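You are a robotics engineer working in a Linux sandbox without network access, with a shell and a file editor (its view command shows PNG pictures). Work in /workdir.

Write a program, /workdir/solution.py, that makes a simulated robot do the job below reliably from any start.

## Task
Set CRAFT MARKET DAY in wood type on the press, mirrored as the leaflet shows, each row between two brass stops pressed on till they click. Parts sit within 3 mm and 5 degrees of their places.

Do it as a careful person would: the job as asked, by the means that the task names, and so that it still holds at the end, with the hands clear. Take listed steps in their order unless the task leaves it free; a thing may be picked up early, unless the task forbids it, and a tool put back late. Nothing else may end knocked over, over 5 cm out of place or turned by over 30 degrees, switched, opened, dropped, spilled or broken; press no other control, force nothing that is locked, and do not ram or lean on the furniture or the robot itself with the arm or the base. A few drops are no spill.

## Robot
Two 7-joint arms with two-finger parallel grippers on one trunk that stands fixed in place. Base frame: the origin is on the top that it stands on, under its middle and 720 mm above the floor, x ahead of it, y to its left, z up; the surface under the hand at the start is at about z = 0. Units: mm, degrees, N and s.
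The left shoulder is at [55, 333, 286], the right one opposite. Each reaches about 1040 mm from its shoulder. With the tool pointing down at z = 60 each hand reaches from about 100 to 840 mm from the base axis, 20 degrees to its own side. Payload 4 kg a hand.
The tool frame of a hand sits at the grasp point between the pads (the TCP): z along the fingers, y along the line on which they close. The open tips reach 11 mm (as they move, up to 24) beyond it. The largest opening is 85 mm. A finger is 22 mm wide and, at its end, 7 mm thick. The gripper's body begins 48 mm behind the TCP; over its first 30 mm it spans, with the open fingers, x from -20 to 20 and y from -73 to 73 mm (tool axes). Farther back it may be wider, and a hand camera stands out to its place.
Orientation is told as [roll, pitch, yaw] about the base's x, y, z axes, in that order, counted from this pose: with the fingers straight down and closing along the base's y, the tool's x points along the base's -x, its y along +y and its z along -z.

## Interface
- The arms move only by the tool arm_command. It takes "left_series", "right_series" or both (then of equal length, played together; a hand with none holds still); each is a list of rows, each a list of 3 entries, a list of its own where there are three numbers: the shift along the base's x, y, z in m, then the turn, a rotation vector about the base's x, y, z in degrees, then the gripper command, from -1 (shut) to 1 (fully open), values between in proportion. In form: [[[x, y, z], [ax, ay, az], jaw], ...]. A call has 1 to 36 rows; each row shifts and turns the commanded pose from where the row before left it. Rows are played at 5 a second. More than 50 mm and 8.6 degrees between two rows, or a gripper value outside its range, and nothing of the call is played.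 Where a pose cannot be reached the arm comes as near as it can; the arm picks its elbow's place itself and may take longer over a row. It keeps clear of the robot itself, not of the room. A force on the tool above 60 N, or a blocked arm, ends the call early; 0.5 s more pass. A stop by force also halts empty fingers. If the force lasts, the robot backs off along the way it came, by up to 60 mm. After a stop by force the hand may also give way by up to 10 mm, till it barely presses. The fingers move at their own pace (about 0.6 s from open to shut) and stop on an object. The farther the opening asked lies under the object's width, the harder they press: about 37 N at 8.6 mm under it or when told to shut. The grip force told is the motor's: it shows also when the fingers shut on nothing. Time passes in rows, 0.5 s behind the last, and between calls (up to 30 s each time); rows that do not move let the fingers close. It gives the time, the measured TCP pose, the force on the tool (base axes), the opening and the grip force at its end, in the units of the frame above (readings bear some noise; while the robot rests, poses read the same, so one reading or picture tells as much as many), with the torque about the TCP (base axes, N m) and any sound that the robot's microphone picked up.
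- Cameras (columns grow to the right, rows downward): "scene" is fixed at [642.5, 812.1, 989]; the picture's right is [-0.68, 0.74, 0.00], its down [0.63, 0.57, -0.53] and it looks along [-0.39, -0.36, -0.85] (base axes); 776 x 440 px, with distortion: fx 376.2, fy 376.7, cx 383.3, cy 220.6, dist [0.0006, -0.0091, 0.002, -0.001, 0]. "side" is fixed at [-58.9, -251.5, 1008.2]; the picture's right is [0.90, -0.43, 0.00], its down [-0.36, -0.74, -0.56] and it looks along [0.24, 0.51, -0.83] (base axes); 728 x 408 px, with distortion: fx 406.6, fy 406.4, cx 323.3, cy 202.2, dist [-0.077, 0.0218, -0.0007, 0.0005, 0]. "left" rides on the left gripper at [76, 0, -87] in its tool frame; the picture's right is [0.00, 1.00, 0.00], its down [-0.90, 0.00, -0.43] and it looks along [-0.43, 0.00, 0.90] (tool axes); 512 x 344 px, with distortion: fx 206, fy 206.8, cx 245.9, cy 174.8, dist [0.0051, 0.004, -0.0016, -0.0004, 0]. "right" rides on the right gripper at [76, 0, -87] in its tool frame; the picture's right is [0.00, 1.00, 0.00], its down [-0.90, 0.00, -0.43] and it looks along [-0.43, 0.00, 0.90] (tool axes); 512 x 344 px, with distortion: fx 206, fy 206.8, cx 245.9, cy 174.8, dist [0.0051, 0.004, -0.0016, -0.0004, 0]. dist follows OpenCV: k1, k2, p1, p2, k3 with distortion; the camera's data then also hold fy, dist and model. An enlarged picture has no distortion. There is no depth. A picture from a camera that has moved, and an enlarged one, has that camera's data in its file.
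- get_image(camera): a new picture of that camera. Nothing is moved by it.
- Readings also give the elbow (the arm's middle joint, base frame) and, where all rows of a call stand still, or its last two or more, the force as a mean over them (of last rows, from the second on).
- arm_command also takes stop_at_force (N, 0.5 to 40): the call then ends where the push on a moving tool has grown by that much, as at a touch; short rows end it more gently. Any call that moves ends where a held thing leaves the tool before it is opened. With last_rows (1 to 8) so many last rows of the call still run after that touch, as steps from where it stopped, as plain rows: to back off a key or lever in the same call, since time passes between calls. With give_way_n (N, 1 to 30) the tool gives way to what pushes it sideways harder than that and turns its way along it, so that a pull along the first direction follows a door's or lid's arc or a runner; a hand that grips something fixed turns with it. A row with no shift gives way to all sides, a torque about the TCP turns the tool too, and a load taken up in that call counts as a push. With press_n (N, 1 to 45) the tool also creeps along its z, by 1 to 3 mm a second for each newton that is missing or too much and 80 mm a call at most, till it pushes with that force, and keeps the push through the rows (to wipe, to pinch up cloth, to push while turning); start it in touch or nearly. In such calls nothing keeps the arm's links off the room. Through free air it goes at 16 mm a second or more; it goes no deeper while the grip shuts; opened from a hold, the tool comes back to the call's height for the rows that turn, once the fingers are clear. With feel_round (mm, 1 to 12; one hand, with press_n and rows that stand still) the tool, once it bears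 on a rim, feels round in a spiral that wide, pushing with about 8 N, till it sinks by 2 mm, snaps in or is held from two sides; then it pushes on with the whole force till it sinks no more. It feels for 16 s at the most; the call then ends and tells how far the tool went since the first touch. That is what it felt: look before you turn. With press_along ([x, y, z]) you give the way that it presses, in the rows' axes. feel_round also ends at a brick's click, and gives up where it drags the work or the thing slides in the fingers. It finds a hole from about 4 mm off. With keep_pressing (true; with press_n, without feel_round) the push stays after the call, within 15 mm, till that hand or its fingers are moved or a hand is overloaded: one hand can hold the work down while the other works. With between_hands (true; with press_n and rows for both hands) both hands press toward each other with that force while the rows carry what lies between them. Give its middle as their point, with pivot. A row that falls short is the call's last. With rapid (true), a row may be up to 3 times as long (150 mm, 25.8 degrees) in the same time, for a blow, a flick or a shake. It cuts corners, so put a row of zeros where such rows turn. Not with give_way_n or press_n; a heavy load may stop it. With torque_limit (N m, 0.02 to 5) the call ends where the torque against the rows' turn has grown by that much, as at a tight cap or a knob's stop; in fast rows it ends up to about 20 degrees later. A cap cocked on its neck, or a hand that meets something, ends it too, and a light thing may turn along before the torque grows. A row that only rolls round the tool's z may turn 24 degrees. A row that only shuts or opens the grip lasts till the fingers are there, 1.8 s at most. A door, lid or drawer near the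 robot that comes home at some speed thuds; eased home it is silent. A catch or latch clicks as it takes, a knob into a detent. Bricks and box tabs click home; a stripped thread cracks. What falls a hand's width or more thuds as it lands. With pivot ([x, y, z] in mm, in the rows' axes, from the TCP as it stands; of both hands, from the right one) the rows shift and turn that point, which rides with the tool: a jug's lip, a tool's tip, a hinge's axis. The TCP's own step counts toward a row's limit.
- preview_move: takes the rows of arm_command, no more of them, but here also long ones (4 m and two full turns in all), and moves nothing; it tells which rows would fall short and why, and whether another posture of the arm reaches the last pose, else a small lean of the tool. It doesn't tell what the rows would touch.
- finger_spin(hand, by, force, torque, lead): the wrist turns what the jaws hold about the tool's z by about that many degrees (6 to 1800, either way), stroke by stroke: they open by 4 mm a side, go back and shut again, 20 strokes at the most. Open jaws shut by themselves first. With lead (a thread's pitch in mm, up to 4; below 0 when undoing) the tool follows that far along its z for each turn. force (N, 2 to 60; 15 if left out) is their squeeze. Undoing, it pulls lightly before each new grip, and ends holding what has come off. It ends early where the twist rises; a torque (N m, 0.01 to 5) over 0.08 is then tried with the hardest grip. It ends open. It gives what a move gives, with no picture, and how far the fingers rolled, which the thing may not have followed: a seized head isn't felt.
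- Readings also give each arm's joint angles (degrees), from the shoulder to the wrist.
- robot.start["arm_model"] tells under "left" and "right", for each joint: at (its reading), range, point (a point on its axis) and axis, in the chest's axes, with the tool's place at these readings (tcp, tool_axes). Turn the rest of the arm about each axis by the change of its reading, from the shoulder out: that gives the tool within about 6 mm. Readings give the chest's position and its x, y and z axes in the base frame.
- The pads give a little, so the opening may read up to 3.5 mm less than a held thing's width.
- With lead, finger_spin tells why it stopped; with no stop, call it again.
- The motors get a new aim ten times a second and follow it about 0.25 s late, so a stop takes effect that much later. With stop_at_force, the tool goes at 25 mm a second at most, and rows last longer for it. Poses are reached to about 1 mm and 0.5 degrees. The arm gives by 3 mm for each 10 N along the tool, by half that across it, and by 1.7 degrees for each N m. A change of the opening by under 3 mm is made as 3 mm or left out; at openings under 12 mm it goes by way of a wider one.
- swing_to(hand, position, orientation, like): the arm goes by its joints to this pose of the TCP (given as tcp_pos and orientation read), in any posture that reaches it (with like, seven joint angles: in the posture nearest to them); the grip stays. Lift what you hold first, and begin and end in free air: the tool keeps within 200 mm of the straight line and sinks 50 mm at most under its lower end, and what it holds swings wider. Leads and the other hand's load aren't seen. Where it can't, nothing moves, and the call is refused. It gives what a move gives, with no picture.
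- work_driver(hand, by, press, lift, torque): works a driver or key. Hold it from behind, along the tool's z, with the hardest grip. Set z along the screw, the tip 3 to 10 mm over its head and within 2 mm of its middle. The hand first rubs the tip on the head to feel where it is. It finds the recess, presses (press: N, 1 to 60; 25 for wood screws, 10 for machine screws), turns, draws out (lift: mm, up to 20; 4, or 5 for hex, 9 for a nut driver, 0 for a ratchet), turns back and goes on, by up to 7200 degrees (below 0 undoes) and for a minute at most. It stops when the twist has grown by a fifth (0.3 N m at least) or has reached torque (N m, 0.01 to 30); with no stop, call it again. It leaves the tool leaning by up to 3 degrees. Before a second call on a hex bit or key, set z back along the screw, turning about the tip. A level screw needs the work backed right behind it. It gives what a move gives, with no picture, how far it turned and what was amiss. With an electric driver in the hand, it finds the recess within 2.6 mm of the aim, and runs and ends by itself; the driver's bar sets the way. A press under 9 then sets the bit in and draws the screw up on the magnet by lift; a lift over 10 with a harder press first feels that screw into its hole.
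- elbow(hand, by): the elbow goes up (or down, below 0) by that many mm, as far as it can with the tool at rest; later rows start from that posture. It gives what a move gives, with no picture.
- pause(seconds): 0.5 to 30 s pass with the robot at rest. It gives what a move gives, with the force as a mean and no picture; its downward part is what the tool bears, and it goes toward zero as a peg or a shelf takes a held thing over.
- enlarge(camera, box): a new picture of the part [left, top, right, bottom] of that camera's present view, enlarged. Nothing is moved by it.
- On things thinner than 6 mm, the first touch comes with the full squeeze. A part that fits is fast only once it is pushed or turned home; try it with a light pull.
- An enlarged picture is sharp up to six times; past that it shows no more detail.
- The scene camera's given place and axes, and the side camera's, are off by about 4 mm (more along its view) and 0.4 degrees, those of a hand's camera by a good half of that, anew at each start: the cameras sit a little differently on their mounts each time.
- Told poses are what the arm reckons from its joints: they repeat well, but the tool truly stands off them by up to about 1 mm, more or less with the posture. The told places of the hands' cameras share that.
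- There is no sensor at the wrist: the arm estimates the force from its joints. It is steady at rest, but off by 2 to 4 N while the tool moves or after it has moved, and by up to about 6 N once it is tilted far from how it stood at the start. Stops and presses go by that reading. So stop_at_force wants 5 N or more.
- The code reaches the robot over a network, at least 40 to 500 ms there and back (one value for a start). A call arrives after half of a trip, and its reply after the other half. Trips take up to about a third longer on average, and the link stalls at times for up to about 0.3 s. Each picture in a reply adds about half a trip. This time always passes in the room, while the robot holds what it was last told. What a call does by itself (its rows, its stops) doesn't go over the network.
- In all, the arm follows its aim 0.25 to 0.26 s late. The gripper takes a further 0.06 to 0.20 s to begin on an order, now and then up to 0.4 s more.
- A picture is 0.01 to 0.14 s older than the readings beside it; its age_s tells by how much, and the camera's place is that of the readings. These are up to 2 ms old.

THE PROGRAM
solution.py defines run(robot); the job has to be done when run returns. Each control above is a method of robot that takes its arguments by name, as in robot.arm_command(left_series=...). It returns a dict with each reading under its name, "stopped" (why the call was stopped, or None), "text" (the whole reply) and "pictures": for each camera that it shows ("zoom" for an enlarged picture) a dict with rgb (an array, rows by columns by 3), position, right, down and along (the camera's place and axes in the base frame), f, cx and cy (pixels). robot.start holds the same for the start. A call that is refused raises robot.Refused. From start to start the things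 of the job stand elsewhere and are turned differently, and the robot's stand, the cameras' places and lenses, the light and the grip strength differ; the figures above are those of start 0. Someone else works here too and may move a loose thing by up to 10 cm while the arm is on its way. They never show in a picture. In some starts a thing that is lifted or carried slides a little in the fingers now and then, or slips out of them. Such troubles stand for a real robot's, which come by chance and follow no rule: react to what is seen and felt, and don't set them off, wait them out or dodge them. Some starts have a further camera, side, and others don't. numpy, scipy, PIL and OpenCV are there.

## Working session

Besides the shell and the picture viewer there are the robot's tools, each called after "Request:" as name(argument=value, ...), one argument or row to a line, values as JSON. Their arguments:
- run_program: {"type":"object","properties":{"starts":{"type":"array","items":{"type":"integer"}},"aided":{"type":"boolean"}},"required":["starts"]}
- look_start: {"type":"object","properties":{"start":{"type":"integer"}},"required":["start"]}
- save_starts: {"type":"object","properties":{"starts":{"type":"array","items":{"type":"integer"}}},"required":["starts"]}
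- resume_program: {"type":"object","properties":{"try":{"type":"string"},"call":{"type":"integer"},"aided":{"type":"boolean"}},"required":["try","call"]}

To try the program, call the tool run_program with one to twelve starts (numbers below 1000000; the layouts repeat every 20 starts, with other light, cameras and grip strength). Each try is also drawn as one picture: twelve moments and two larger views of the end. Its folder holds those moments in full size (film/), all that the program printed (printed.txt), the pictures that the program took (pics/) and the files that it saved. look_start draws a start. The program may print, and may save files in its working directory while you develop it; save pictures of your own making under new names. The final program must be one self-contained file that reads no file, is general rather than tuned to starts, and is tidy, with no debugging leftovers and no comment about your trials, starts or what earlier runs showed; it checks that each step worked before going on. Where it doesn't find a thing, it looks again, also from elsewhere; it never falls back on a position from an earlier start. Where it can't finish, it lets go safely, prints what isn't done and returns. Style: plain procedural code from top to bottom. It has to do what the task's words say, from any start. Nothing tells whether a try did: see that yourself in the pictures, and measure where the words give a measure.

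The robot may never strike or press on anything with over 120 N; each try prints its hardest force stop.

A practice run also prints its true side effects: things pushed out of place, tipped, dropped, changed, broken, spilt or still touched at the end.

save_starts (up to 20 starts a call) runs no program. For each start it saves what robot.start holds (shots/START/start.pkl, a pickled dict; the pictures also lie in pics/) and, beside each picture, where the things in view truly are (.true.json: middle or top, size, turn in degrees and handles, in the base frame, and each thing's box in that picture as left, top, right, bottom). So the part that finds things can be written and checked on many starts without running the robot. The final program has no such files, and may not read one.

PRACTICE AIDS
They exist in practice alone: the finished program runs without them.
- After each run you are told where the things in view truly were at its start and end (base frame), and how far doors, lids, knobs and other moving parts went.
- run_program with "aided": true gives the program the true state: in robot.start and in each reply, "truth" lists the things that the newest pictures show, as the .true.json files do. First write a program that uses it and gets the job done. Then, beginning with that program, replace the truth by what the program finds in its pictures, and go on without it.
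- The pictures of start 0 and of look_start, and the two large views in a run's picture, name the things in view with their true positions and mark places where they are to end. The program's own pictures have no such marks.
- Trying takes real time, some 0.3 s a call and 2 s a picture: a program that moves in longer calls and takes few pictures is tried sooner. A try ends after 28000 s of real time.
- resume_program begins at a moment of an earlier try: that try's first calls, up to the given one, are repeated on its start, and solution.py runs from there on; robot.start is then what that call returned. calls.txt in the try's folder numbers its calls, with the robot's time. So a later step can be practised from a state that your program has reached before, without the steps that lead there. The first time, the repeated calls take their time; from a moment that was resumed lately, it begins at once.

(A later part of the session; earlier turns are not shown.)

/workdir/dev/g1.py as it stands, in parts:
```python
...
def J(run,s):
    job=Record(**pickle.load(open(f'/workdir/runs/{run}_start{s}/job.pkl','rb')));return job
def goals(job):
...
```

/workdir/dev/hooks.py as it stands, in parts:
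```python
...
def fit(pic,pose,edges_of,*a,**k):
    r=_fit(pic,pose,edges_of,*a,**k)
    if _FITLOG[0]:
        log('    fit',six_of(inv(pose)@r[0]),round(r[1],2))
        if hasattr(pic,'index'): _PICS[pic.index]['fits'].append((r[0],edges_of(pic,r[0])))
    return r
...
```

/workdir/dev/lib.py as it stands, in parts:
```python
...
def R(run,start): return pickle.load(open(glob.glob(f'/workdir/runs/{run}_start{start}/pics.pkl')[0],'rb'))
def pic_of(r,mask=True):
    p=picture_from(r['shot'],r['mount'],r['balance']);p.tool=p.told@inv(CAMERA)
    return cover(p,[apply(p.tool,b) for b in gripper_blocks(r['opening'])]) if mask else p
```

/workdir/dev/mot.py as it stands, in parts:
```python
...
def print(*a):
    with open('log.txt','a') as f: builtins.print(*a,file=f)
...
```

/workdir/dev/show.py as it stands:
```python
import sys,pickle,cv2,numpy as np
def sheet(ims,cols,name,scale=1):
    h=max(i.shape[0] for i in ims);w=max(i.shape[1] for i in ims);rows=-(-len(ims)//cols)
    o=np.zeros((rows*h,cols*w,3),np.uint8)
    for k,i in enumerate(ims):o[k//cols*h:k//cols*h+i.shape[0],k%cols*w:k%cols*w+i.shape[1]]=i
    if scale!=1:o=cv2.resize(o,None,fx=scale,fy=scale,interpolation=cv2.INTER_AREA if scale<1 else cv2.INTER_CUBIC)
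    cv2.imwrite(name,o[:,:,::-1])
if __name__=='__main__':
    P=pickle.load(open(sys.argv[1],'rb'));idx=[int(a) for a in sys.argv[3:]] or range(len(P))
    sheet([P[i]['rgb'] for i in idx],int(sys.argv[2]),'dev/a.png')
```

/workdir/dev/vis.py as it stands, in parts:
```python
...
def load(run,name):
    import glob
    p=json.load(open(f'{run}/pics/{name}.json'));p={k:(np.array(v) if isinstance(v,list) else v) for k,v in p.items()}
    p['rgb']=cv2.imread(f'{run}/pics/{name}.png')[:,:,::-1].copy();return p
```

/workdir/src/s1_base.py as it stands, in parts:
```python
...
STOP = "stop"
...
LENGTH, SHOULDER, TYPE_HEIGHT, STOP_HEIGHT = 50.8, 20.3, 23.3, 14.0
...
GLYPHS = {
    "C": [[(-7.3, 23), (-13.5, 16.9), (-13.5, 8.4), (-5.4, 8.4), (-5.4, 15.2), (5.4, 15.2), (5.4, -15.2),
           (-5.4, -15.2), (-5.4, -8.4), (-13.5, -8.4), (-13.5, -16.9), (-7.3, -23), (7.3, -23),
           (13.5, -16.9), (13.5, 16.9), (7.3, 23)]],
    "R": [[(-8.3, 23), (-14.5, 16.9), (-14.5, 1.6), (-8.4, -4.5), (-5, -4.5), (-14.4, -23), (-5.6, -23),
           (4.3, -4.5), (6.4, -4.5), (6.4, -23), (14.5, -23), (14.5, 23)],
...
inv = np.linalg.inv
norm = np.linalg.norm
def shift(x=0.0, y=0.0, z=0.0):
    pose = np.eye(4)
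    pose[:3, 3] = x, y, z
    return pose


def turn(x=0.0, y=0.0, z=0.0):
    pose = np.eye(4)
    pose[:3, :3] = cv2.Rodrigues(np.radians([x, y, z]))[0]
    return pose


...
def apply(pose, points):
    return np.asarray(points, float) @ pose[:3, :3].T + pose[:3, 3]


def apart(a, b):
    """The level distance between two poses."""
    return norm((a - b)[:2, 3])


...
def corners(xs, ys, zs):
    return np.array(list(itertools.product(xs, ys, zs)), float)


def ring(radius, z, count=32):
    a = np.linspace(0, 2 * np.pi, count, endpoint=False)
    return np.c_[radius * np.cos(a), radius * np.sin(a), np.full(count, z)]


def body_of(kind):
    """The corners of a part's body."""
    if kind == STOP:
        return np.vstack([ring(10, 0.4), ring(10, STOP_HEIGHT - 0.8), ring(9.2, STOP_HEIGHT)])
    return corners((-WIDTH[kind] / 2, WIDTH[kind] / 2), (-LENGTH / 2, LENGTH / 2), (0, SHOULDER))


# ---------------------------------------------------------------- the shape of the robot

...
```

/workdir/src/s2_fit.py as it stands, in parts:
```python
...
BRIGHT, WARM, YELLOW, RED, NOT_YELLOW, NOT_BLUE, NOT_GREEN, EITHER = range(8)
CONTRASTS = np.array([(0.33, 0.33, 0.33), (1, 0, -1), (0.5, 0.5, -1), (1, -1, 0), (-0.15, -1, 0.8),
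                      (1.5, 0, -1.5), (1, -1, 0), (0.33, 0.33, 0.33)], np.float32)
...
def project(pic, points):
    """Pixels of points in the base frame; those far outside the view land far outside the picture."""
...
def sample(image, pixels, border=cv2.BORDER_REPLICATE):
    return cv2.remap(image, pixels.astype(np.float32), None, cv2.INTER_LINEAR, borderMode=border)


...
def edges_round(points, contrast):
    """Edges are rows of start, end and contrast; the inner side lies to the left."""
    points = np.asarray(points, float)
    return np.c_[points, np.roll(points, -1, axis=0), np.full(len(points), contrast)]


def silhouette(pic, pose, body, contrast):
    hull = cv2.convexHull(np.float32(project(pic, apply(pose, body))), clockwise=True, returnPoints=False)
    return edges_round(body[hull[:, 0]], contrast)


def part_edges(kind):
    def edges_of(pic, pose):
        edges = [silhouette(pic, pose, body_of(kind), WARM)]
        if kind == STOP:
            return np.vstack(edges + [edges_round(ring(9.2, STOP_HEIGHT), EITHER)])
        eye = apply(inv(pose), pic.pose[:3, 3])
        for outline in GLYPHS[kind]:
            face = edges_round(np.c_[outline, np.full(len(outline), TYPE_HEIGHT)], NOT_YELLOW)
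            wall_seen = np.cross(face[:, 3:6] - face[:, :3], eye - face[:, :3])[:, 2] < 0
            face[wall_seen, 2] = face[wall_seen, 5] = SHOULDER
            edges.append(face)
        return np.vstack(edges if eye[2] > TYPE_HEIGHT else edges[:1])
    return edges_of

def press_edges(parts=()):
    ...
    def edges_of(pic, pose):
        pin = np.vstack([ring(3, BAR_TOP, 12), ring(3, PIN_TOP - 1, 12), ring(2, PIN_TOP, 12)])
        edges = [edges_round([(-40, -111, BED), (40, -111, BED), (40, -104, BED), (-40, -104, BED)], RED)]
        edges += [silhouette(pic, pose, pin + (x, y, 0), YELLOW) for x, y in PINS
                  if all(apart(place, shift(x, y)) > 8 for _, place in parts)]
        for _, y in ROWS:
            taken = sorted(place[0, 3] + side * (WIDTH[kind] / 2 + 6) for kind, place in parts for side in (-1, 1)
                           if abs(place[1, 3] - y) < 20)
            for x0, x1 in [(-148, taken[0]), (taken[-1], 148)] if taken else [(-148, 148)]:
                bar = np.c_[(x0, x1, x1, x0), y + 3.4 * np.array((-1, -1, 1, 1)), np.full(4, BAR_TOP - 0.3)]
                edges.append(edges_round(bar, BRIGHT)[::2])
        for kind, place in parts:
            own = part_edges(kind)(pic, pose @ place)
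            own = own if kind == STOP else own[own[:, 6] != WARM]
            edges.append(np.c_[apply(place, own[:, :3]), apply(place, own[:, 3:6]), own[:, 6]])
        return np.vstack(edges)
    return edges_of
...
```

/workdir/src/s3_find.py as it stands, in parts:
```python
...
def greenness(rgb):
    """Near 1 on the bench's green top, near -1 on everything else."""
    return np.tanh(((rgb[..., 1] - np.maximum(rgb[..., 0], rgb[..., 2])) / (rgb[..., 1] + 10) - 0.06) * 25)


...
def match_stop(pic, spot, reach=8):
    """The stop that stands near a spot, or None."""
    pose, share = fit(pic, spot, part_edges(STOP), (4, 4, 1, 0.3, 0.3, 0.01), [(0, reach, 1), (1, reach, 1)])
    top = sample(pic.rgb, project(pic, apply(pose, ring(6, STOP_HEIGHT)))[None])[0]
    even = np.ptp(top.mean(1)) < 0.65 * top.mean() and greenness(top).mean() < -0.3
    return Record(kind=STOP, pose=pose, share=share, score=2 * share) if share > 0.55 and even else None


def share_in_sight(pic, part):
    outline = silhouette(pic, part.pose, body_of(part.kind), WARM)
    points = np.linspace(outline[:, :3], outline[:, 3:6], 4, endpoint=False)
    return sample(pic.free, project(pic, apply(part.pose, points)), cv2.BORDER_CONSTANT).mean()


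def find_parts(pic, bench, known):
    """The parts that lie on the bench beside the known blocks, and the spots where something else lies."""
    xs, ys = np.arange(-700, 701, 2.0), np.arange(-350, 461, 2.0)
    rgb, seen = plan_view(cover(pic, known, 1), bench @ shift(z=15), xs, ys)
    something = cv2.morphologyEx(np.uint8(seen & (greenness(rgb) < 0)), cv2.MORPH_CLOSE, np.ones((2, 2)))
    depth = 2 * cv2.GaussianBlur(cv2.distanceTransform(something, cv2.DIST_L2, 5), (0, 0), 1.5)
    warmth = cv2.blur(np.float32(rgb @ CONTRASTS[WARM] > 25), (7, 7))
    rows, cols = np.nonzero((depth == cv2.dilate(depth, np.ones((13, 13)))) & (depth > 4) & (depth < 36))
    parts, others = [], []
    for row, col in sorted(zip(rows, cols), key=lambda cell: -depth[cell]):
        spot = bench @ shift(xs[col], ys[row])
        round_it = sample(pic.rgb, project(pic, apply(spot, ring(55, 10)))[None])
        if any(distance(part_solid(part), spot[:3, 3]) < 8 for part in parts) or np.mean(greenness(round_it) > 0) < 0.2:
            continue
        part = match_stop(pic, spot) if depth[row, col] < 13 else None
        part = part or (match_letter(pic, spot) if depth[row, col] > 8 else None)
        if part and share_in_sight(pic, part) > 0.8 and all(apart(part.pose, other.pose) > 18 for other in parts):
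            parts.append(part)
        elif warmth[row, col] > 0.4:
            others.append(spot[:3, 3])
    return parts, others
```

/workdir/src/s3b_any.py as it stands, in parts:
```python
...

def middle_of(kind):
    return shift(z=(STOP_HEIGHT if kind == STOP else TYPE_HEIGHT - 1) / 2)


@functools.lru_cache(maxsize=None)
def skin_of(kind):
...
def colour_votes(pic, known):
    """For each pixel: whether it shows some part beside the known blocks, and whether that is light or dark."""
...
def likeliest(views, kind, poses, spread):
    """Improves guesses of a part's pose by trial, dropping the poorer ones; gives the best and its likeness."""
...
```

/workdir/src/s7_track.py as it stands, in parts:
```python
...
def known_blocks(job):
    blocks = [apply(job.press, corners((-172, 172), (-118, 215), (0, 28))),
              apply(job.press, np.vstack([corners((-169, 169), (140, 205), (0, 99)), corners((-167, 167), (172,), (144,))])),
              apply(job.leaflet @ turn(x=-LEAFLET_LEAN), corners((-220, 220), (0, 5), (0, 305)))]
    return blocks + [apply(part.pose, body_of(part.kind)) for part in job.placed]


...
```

View /workdir/dev/a.png

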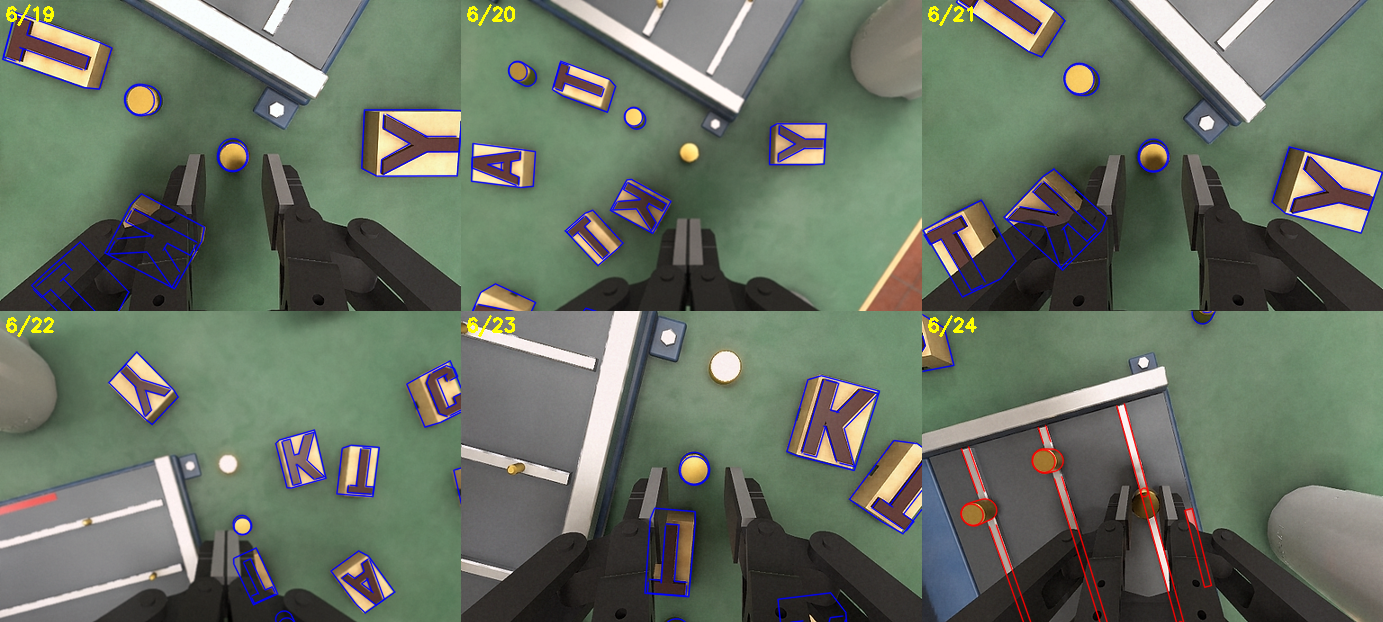

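```bash
cd /workdir; cat dev/f10.py; grep -n "NOT_GREEN\|NOT_BLUE" src/*.py; ls runs
```

```text
exec(open('/workdir/dev/lib.py').read())
from collections import defaultdict
stat=defaultdict(list);_ms=match_stop
def match_stop(pic,spot,reach=8):
    pose,share=fit(pic,spot,part_edges(STOP),(4,4,1,.3,.3,.01),[(0,reach,1),(1,reach,1)])
    top=sample(pic.rgb,project(pic,apply(pose,ring(6,STOP_HEIGHT)))[None])[0]
    true=any(p.kind==STOP and apart(p.pose,pose)<4 for p in job.loose)
    if share_in_sight(pic,Record(kind=STOP,pose=pose))>.8: stat['stop',true].append((share,np.ptp(top.mean(1))/top.mean(),greenness(top).mean()))
    return _ms(pic,spot,reach)
for run,s in [('013',s) for s in (0,1,2,3,4,5,6,7,16,18)]+[('016',0),('016',22),('016',6)]:
    job=Record(**pickle.load(open(f'/workdir/runs/013_start{s%20}/job.pkl','rb')));P=R(run,s)
    for i,r in enumerate(P[6:]):
        pic=pic_of(r);job.press=r['press'];job.placed=[Record(kind=k,pose=p) for k,p in r['placed']]
        if r['fits']:
            if r['opening']>40:
                print('held',fit(pic,r['fits'][0][0],part_edges('C'),(2,1,2,.5,3,.5))[1])
            continue
        for p in find_parts(pic,job.press,known_blocks(job))[0]:
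            o=min(job.loose,key=lambda o:apart(o.pose,p.pose));ok=o.kind==p.kind and apart(o.pose,p.pose)<4 and (p.kind==STOP or abs(wrap(yaw_of(o.pose)-yaw_of(p.pose)))<4)
            if not ok: print('BAD',run,s,i+6,p.kind,o.kind,round(apart(o.pose,p.pose),1),p.share,p.score)
            elif p.kind!=STOP: stat['letter',True].append((p.share,p.score-p.share,apart(o.pose,p.pose)))
for k,v in stat.items(): print(k,len(v));print(np.percentile(v,[0,2,10,50,90,98,100],axis=0).T)
print(np.array(sorted(stat['stop',False])[-8:]))
src/s2_fit.py:4:BRIGHT, WARM, YELLOW, RED, NOT_YELLOW, NOT_BLUE, NOT_GREEN, EITHER = range(8)
002_start1
003_start1
004_start5
005_start5
006_start18
007_start18
008_start18
009_start5
010_start18
010_start5
011_start18
011_start5
012_start20
012_start21
012_start26
012_start29
012_start33
012_start36
013_start0
013_start1
013_start16
013_start18
013_start2
013_start3
013_start4
013_start5
013_start6
013_start7
014_start0
015_start0
015_start22
016_start0
016_start22
016_start6
017_start0
017_start22
017_start4
017_start5
017_start6
```

```bash
cd /workdir; cat > dev/h4.py <<'E'
exec(open('/workdir/dev/lib.py').read())
if len(sys.argv)>1: CONTRASTS[WARM]=eval(sys.argv[1])
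rows=[];crops=[]
def match_letter(*a,**k): return None
def match_stop(pic,spot,reach=8):
    pose,share=fit(pic,spot,part_edges(STOP),(4,4,1,.3,.3,.01),[(0,reach,1),(1,reach,1)])
    if share_in_sight(pic,Record(kind=STOP,pose=pose))<=.8: return
    top=sample(pic.rgb,project(pic,apply(pose,ring(6,STOP_HEIGHT)))[None])[0]
    mid=sample(pic.rgb,project(pic,apply(pose,ring(1.2,STOP_HEIGHT,6)))[None])[0]
    out=silhouette(pic,pose,body_of(STOP),0)[:,:3];px=project(pic,apply(pose,out));px=px.mean(0)+1.45*(px-px.mean(0))
    seen=sample(pic.free,px[None],cv2.BORDER_CONSTANT)[0]>0
    gr=np.mean(greenness(sample(pic.rgb,px[None])[0])[seen]>0)
    true=any(apart(p,pose)<5 for p in stops)
    rows.append((true,share,np.ptp(top.mean(1))/top.mean(),greenness(top).mean(),gr,mid.mean()/top.mean()))
    c=project(pic,apply(pose,(0,0,7)));rr=2.2*norm(px-px.mean(0),axis=1).mean()/1.45
    crops.append(cv2.resize(cv2.getRectSubPix(np.uint8(np.clip(pic.rgb,0,255)),(int(2*rr),int(2*rr)),tuple(map(float,c))),(96,96)))
    for k in list(todo):
        if apart(stops[k],pose)<5: todo.discard(k)
miss=0
for run,s in [('013',s) for s in (1,2,3,7,16,18)]+[('017',s) for s in (0,22,4,5,6)]:
    job=Record(**pickle.load(open(f'/workdir/runs/{run}_start{s}/job.pkl','rb')));P=R(run,s);sv=[p.pose for p in job.loose if p.kind==STOP]
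    for i,r in enumerate(P[6:]):
        if r['fits']: continue
        pic=pic_of(r);job.press=r['press'];job.placed=[Record(kind=k,pose=p) for k,p in r['placed']]
        cur=[p for k,p in r['loose'] if k==STOP];stops=cur+sv
        todo={k for k,p in enumerate(cur) if share_in_sight(pic,Record(kind=STOP,pose=p))>.95 and norm(p[:3,3]-pic.pose[:3,3])<400}
        find_parts(pic,job.press,known_blocks(job));miss+=len(todo)
rows=np.array(rows);print('missed',miss)
for t in(1,0):
    v=rows[rows[:,0]==t][:,1:];print(t,len(v));print(np.percentile(v,[0,2,10,50,90,98,100],axis=0).T)
ims=[]
for t,sg in((1,1),(0,-1)):
    idx=[i for i in np.argsort(sg*rows[:,1]) if rows[i,0]==t][:24]
    for i in idx:
        im=crops[i].copy();cv2.putText(im,f'{rows[i,1]:.2f} {rows[i,4]:.1f}',(2,12),0,.4,(255,255,0) if t else (255,0,255),1);ims.append(im)
sheet(ims,12,'/workdir/dev/a.png')
E
python3 dev/h4.py; python3 dev/h4.py "(1.3,-0.8,-0.5)"
```

```text
missed 1
1 182
[[ 0.53  0.65  0.7   0.82  0.94  1.    1.  ]
 [ 0.    0.01  0.01  0.06  0.16  0.48  1.07]
 [-1.   -1.   -1.   -1.   -0.9  -0.82 -0.37]
 [ 0.48  0.84  1.    1.    1.    1.    1.  ]
 [ 0.63  0.95  0.99  1.    1.01  1.01  1.25]]
0 211
[[ 0.07  0.1   0.13  0.33  0.47  0.51  0.56]
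 [ 0.01  0.03  0.14  0.88  1.42  1.69  2.34]
 [-1.   -1.   -1.   -0.99 -0.44  0.12  0.13]
 [ 0.15  0.24  0.35  0.53  0.7   0.88  1.  ]
 [ 0.42  0.59  0.81  1.01  1.34  1.55  1.77]]
missed 1
1 182
[[ 0.62  0.65  0.73  0.85  0.95  1.    1.  ]
 [ 0.    0.01  0.01  0.06  0.17  0.48  1.07]
 [-1.   -1.   -1.   -1.   -0.9  -0.82 -0.37]
 [ 0.48  0.84  1.    1.    1.    1.    1.  ]
 [ 0.64  0.95  0.99  1.    1.01  1.01  1.25]]
0 208
[[ 0.08  0.11  0.13  0.32  0.45  0.52  0.59]
 [ 0.01  0.04  0.13  0.89  1.42  1.7   2.29]
 [-1.   -1.   -1.   -0.99 -0.56  0.12  0.12]
 [ 0.15  0.24  0.35  0.53  0.68  0.87  1.  ]
 [ 0.43  0.6   0.81  1.01  1.34  1.55  1.77]]
```

View /workdir/dev/a.png

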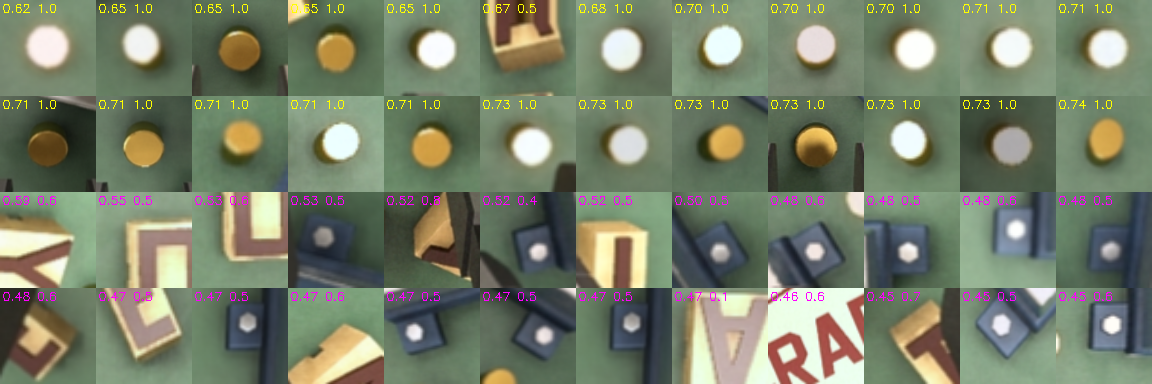

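```bash
cd /workdir; cp -r src src_017; python3 - <<'E'
import re
def sub(f,a,b,n=1):
    s=open(f).read();assert s.count(a)>=1,(f,a);open(f,'w').write(s.replace(a,b) if n==0 else s.replace(a,b,n))
f='src/s2_fit.py'
sub(f,'''BRIGHT, WARM, YELLOW, RED, NOT_YELLOW, NOT_BLUE, NOT_GREEN, EITHER = range(8)
CONTRASTS = np.array([(0.33, 0.33, 0.33), (1, 0, -1), (0.5, 0.5, -1), (1, -1, 0), (-0.15, -1, 0.8),
                      (1.5, 0, -1.5), (1, -1, 0), (0.33, 0.33, 0.33)], np.float32)''',
'''BRIGHT, WARM, BRASS, YELLOW, RED, NOT_YELLOW, EITHER = range(7)
CONTRASTS = np.array([(0.33, 0.33, 0.33), (1, 0, -1), (1.3, -0.8, -0.5), (0.5, 0.5, -1), (1, -1, 0),
                      (-0.15, -1, 0.8), (0.33, 0.33, 0.33)], np.float32)''')
sub(f,'''        edges = [silhouette(pic, pose, body_of(kind), WARM)]
        if kind == STOP:
            return np.vstack(edges + [edges_round(ring(9.2, STOP_HEIGHT), EITHER)])
        eye = apply(inv(pose), pic.pose[:3, 3])
''','''        eye = apply(inv(pose), pic.pose[:3, 3])
        if kind == STOP:
            end = ring(9.2, STOP_HEIGHT) if eye[2] > STOP_HEIGHT / 2 else ring(9.6, 0)
            return np.vstack([silhouette(pic, pose, body_of(kind), BRASS), edges_round(end, EITHER)])
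        if eye[2] < TYPE_HEIGHT:
            return silhouette(pic, pose, hull_of(kind), WARM)
        edges = [silhouette(pic, pose, body_of(kind), WARM)]
''')
sub(f,"        return np.vstack(edges if eye[2] > TYPE_HEIGHT else edges[:1])","        return np.vstack(edges)")
f='src/s1_base.py'
sub(f,'''# ---------------------------------------------------------------- the shape of the robot''','''def hull_of(kind):
    """The corners of a part with its glyph."""
    face = [] if kind == STOP else [(x, y, TYPE_HEIGHT) for x, y in GLYPHS[kind][0]]
    return np.array([*body_of(kind), *face])


def middle_of(kind):
    return shift(z=(STOP_HEIGHT if kind == STOP else TYPE_HEIGHT - 1) / 2)


def lowest(kind, pose):
    return apply(pose, hull_of(kind))[:, 2].min()


def resting(kind, turned):
    """The pose of a part that is turned in this way and rests on the origin."""
    pose = turned @ inv(middle_of(kind))
    return shift(z=-round(lowest(kind, pose))) @ pose


# ---------------------------------------------------------------- the shape of the robot''')
f='src/s3b_any.py'
sub(f,'''def middle_of(kind):
    return shift(z=(STOP_HEIGHT if kind == STOP else TYPE_HEIGHT - 1) / 2)


''','')
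s=open(f).read()
s+='''def odd_spots(pic, known):
    """Places where something the size and colour of a part lies beside the known blocks, the likeliest first."""
    xs, ys = np.arange(-450, 1000, 2.0), np.arange(-1000, 1000, 2.0)
    x, y = np.meshgrid(xs, ys)
    places = np.stack([x, y, 0 * x + 22], axis=-1)
    warm = sample(colour_votes(pic, known)[..., 0], project(pic, places), cv2.BORDER_CONSTANT)
    warm = np.maximum(warm, 0) * (norm(places - pic.pose[:3, 3], axis=-1) < 450)
    score = cv2.GaussianBlur(warm, (0, 0), 3.5) - 1.5 * cv2.GaussianBlur(warm, (0, 0), 20)
    peaks = (score == cv2.dilate(score, np.ones((35, 35)))) & (score > 0.3)
    return list(places[peaks][np.argsort(-score[peaks])])


def match_anyhow(pics, known, kinds, spot):
    """The part of one of these kinds that lies near a spot on any of its sides, or None."""
    views = [(pic, colour_votes(pic, known)) for pic in pics]
    places = corners(spot[0] + np.arange(-40, 41, 3), spot[1] + np.arange(-40, 41, 3), np.arange(8, 60, 3))
    found = []
    for kind in set(kinds):
        score = 0
        for pic, votes in views:
            size = (6 if kind == STOP else 13) * pic.focal[0] / norm(spot - pic.pose[:3, 3])
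            score = score + sample(cv2.GaussianBlur(votes[..., 0], (0, 0), size), project(pic, places)[None])[0]
        sides = [turn(), turn(y=90), turn(y=180)] + ([] if kind == STOP else [turn(y=-90), turn(x=90), turn(x=-90)])
        for side in sides:
            guesses = [shift(*places[score.argmax()]) @ turn(z=yaw) @ side @ inv(middle_of(kind)) for yaw in range(0, 360, 15)]
            pose, score_there = likeliest(views, kind, np.array(guesses), (3, 3, 3, 7, 7, 7))
            found.append((score_there, kind, pose))
    parts = []
    for score, kind, pose in sorted(found, key=lambda guess: -guess[0])[:4]:
        shares = []
        for pic in pics * 2:
            pose, share = fit(pic, pose, part_edges(kind), (0.5, 0.5, 0.5, 2, 2, 2))
            shares.append(share)
        share = np.mean(shares[len(pics):])
        parts.append(Record(kind=kind, pose=pose, share=share, range=np.inf, score=share + score / max(found)[0]))
    best = max(parts, key=lambda part: part.score, default=None)
    return best if best and best.share > 0.55 else None


'''
s=s.replace("score / max(found)[0]","score / max(guess[0] for guess in found)")
open(f,'w').write(s)
f='src/s3_find.py'
sub(f,'''    top = sample(pic.rgb, project(pic, apply(pose, ring(6, STOP_HEIGHT)))[None])[0]
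    even = np.ptp(top.mean(1)) < 0.65 * top.mean() and greenness(top).mean() < -0.3
    return Record(kind=STOP, pose=pose, share=share, score=2 * share) if share > 0.55 and even else None
''','''    rim = project(pic, apply(pose, silhouette(pic, pose, body_of(STOP), BRASS)[:, :3]))[None]
    beyond = rim + 0.45 * (rim - rim.mean(1))
    bench = np.mean((greenness(sample(pic.rgb, beyond)) > 0) | (sample(pic.free, beyond) == 0))
    centre, top = (sample(pic.rgb, project(pic, apply(pose, ring(radius, STOP_HEIGHT)))[None])[0].mean(1) for radius in (1.2, 6))
    hole_up = centre.mean() < 0.75 * np.percentile(top, 15)
    fits = share > 0.58 and share + 0.4 * bench > 0.92 and not hole_up
    return Record(kind=STOP, pose=pose, share=share) if fits else None
''')
sub(f,'''    """The parts that lie on the bench beside the known blocks, and the spots where something else lies."""''','''    """The parts that lie face up on the bench beside the known blocks."""''')
sub(f,"    warmth = cv2.blur(np.float32(rgb @ CONTRASTS[WARM] > 25), (7, 7))\n","")
sub(f,"    parts, others = [], []","    parts = []")
sub(f,'''        elif warmth[row, col] > 0.4:
            others.append(spot[:3, 3])
    return parts, others''','''    return parts''')
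E
sed -i 's/find_parts(pic,job.press,known_blocks(job))\[0\]/find_parts(pic,job.press,known_blocks(job))/' dev/f10.py
cat > dev/h5.py <<'E'
exec(open('/workdir/dev/lib.py').read())
crops=[];n=0
for run,s in [('013',s) for s in (1,16)]+[('017',s) for s in (0,22,4,5,6)]:
    job=Record(**pickle.load(open(f'/workdir/runs/{run}_start{s}/job.pkl','rb')));P=R(run,s)
    for i,r in enumerate(P):
        if r['fits'] or i<6: continue
        pic=pic_of(r);job.press=r['press'];job.placed=[Record(kind=k,pose=p) for k,p in r['placed']]
        kb=known_blocks(job)
        known=kb[1:]+[apply(p,hull_of(k)) for k,p in r['loose']]+[apply(p.pose,hull_of(p.kind)) for p in find_parts(pic,job.press,kb)]
        t=time.time();sp=odd_spots(pic,known);n+=1
        for q in sp:
            c=project(pic,q);rr=45*pic.focal[0]/norm(q-pic.pose[:3,3])
            im=cv2.resize(cv2.getRectSubPix(np.uint8(np.clip(pic.rgb,0,255)),(int(2*rr),int(2*rr)),tuple(map(float,c))),(96,96))
            cv2.putText(im,f'{s}/{i}',(2,12),0,.4,(255,255,0),1);crops.append(im)
print(n,len(crops),time.time()-t);sheet(crops[::max(1,len(crops)//84+1)],14,'/workdir/dev/a.png')
E
python3 dev/h5.py
```

```text
106 128 0.07270193099975586
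```

View /workdir/dev/a.png

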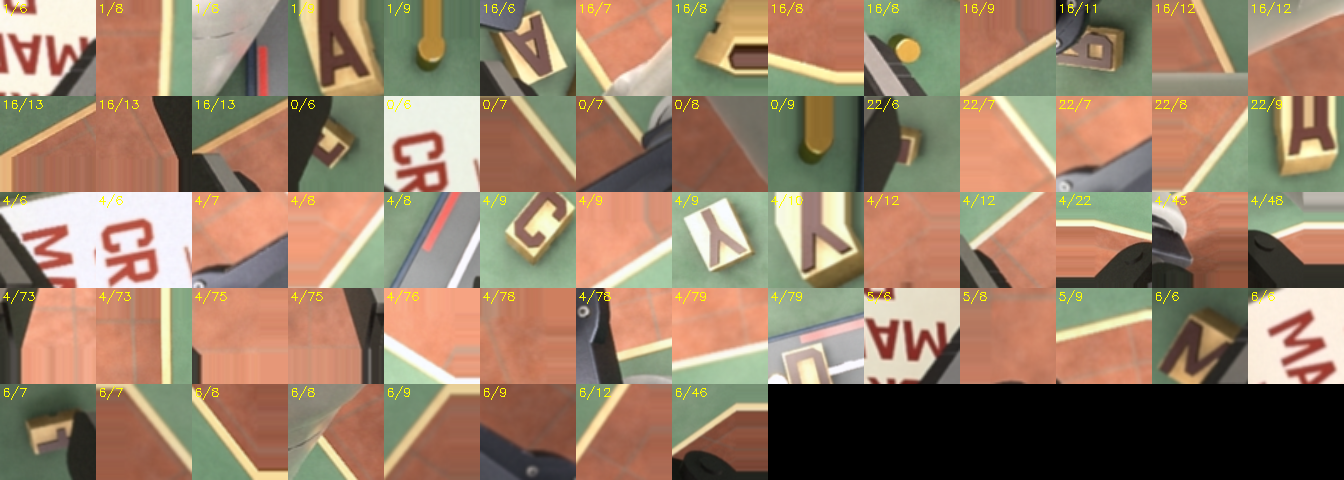

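```bash
cd /workdir; python3 - <<'E'
def sub(f,a,b,n=1):
    s=open(f).read();assert s.count(a)>=1,(f,a);open(f,'w').write(s.replace(a,b) if n==0 else s.replace(a,b,n))
sub('src/s3b_any.py','''    warm = sample(colour_votes(pic, known)[..., 0], project(pic, places), cv2.BORDER_CONSTANT)
    warm = np.maximum(warm, 0) * (norm(places - pic.pose[:3, 3], axis=-1) < 450)
    score = cv2.GaussianBlur(warm, (0, 0), 3.5) - 1.5 * cv2.GaussianBlur(warm, (0, 0), 20)
    peaks = (score == cv2.dilate(score, np.ones((35, 35)))) & (score > 0.3)
''','''    warm, tone = cv2.split(sample(colour_votes(pic, known), project(pic, places), cv2.BORDER_CONSTANT))
    light, dark = (np.float32((warm > 0.3) & (side * tone > 0)) for side in (1, -1))
    score = cv2.GaussianBlur(light, (0, 0), 3.5) - 2.5 * cv2.GaussianBlur(dark, (0, 0), 20)
    peaks = (score == cv2.dilate(score, np.ones((35, 35)))) & (score > 0.25) & (norm(places - pic.pose[:3, 3], axis=-1) < 450)
''')
E
python3 dev/h5.py
```

```text
106 37 0.08266162872314453
```

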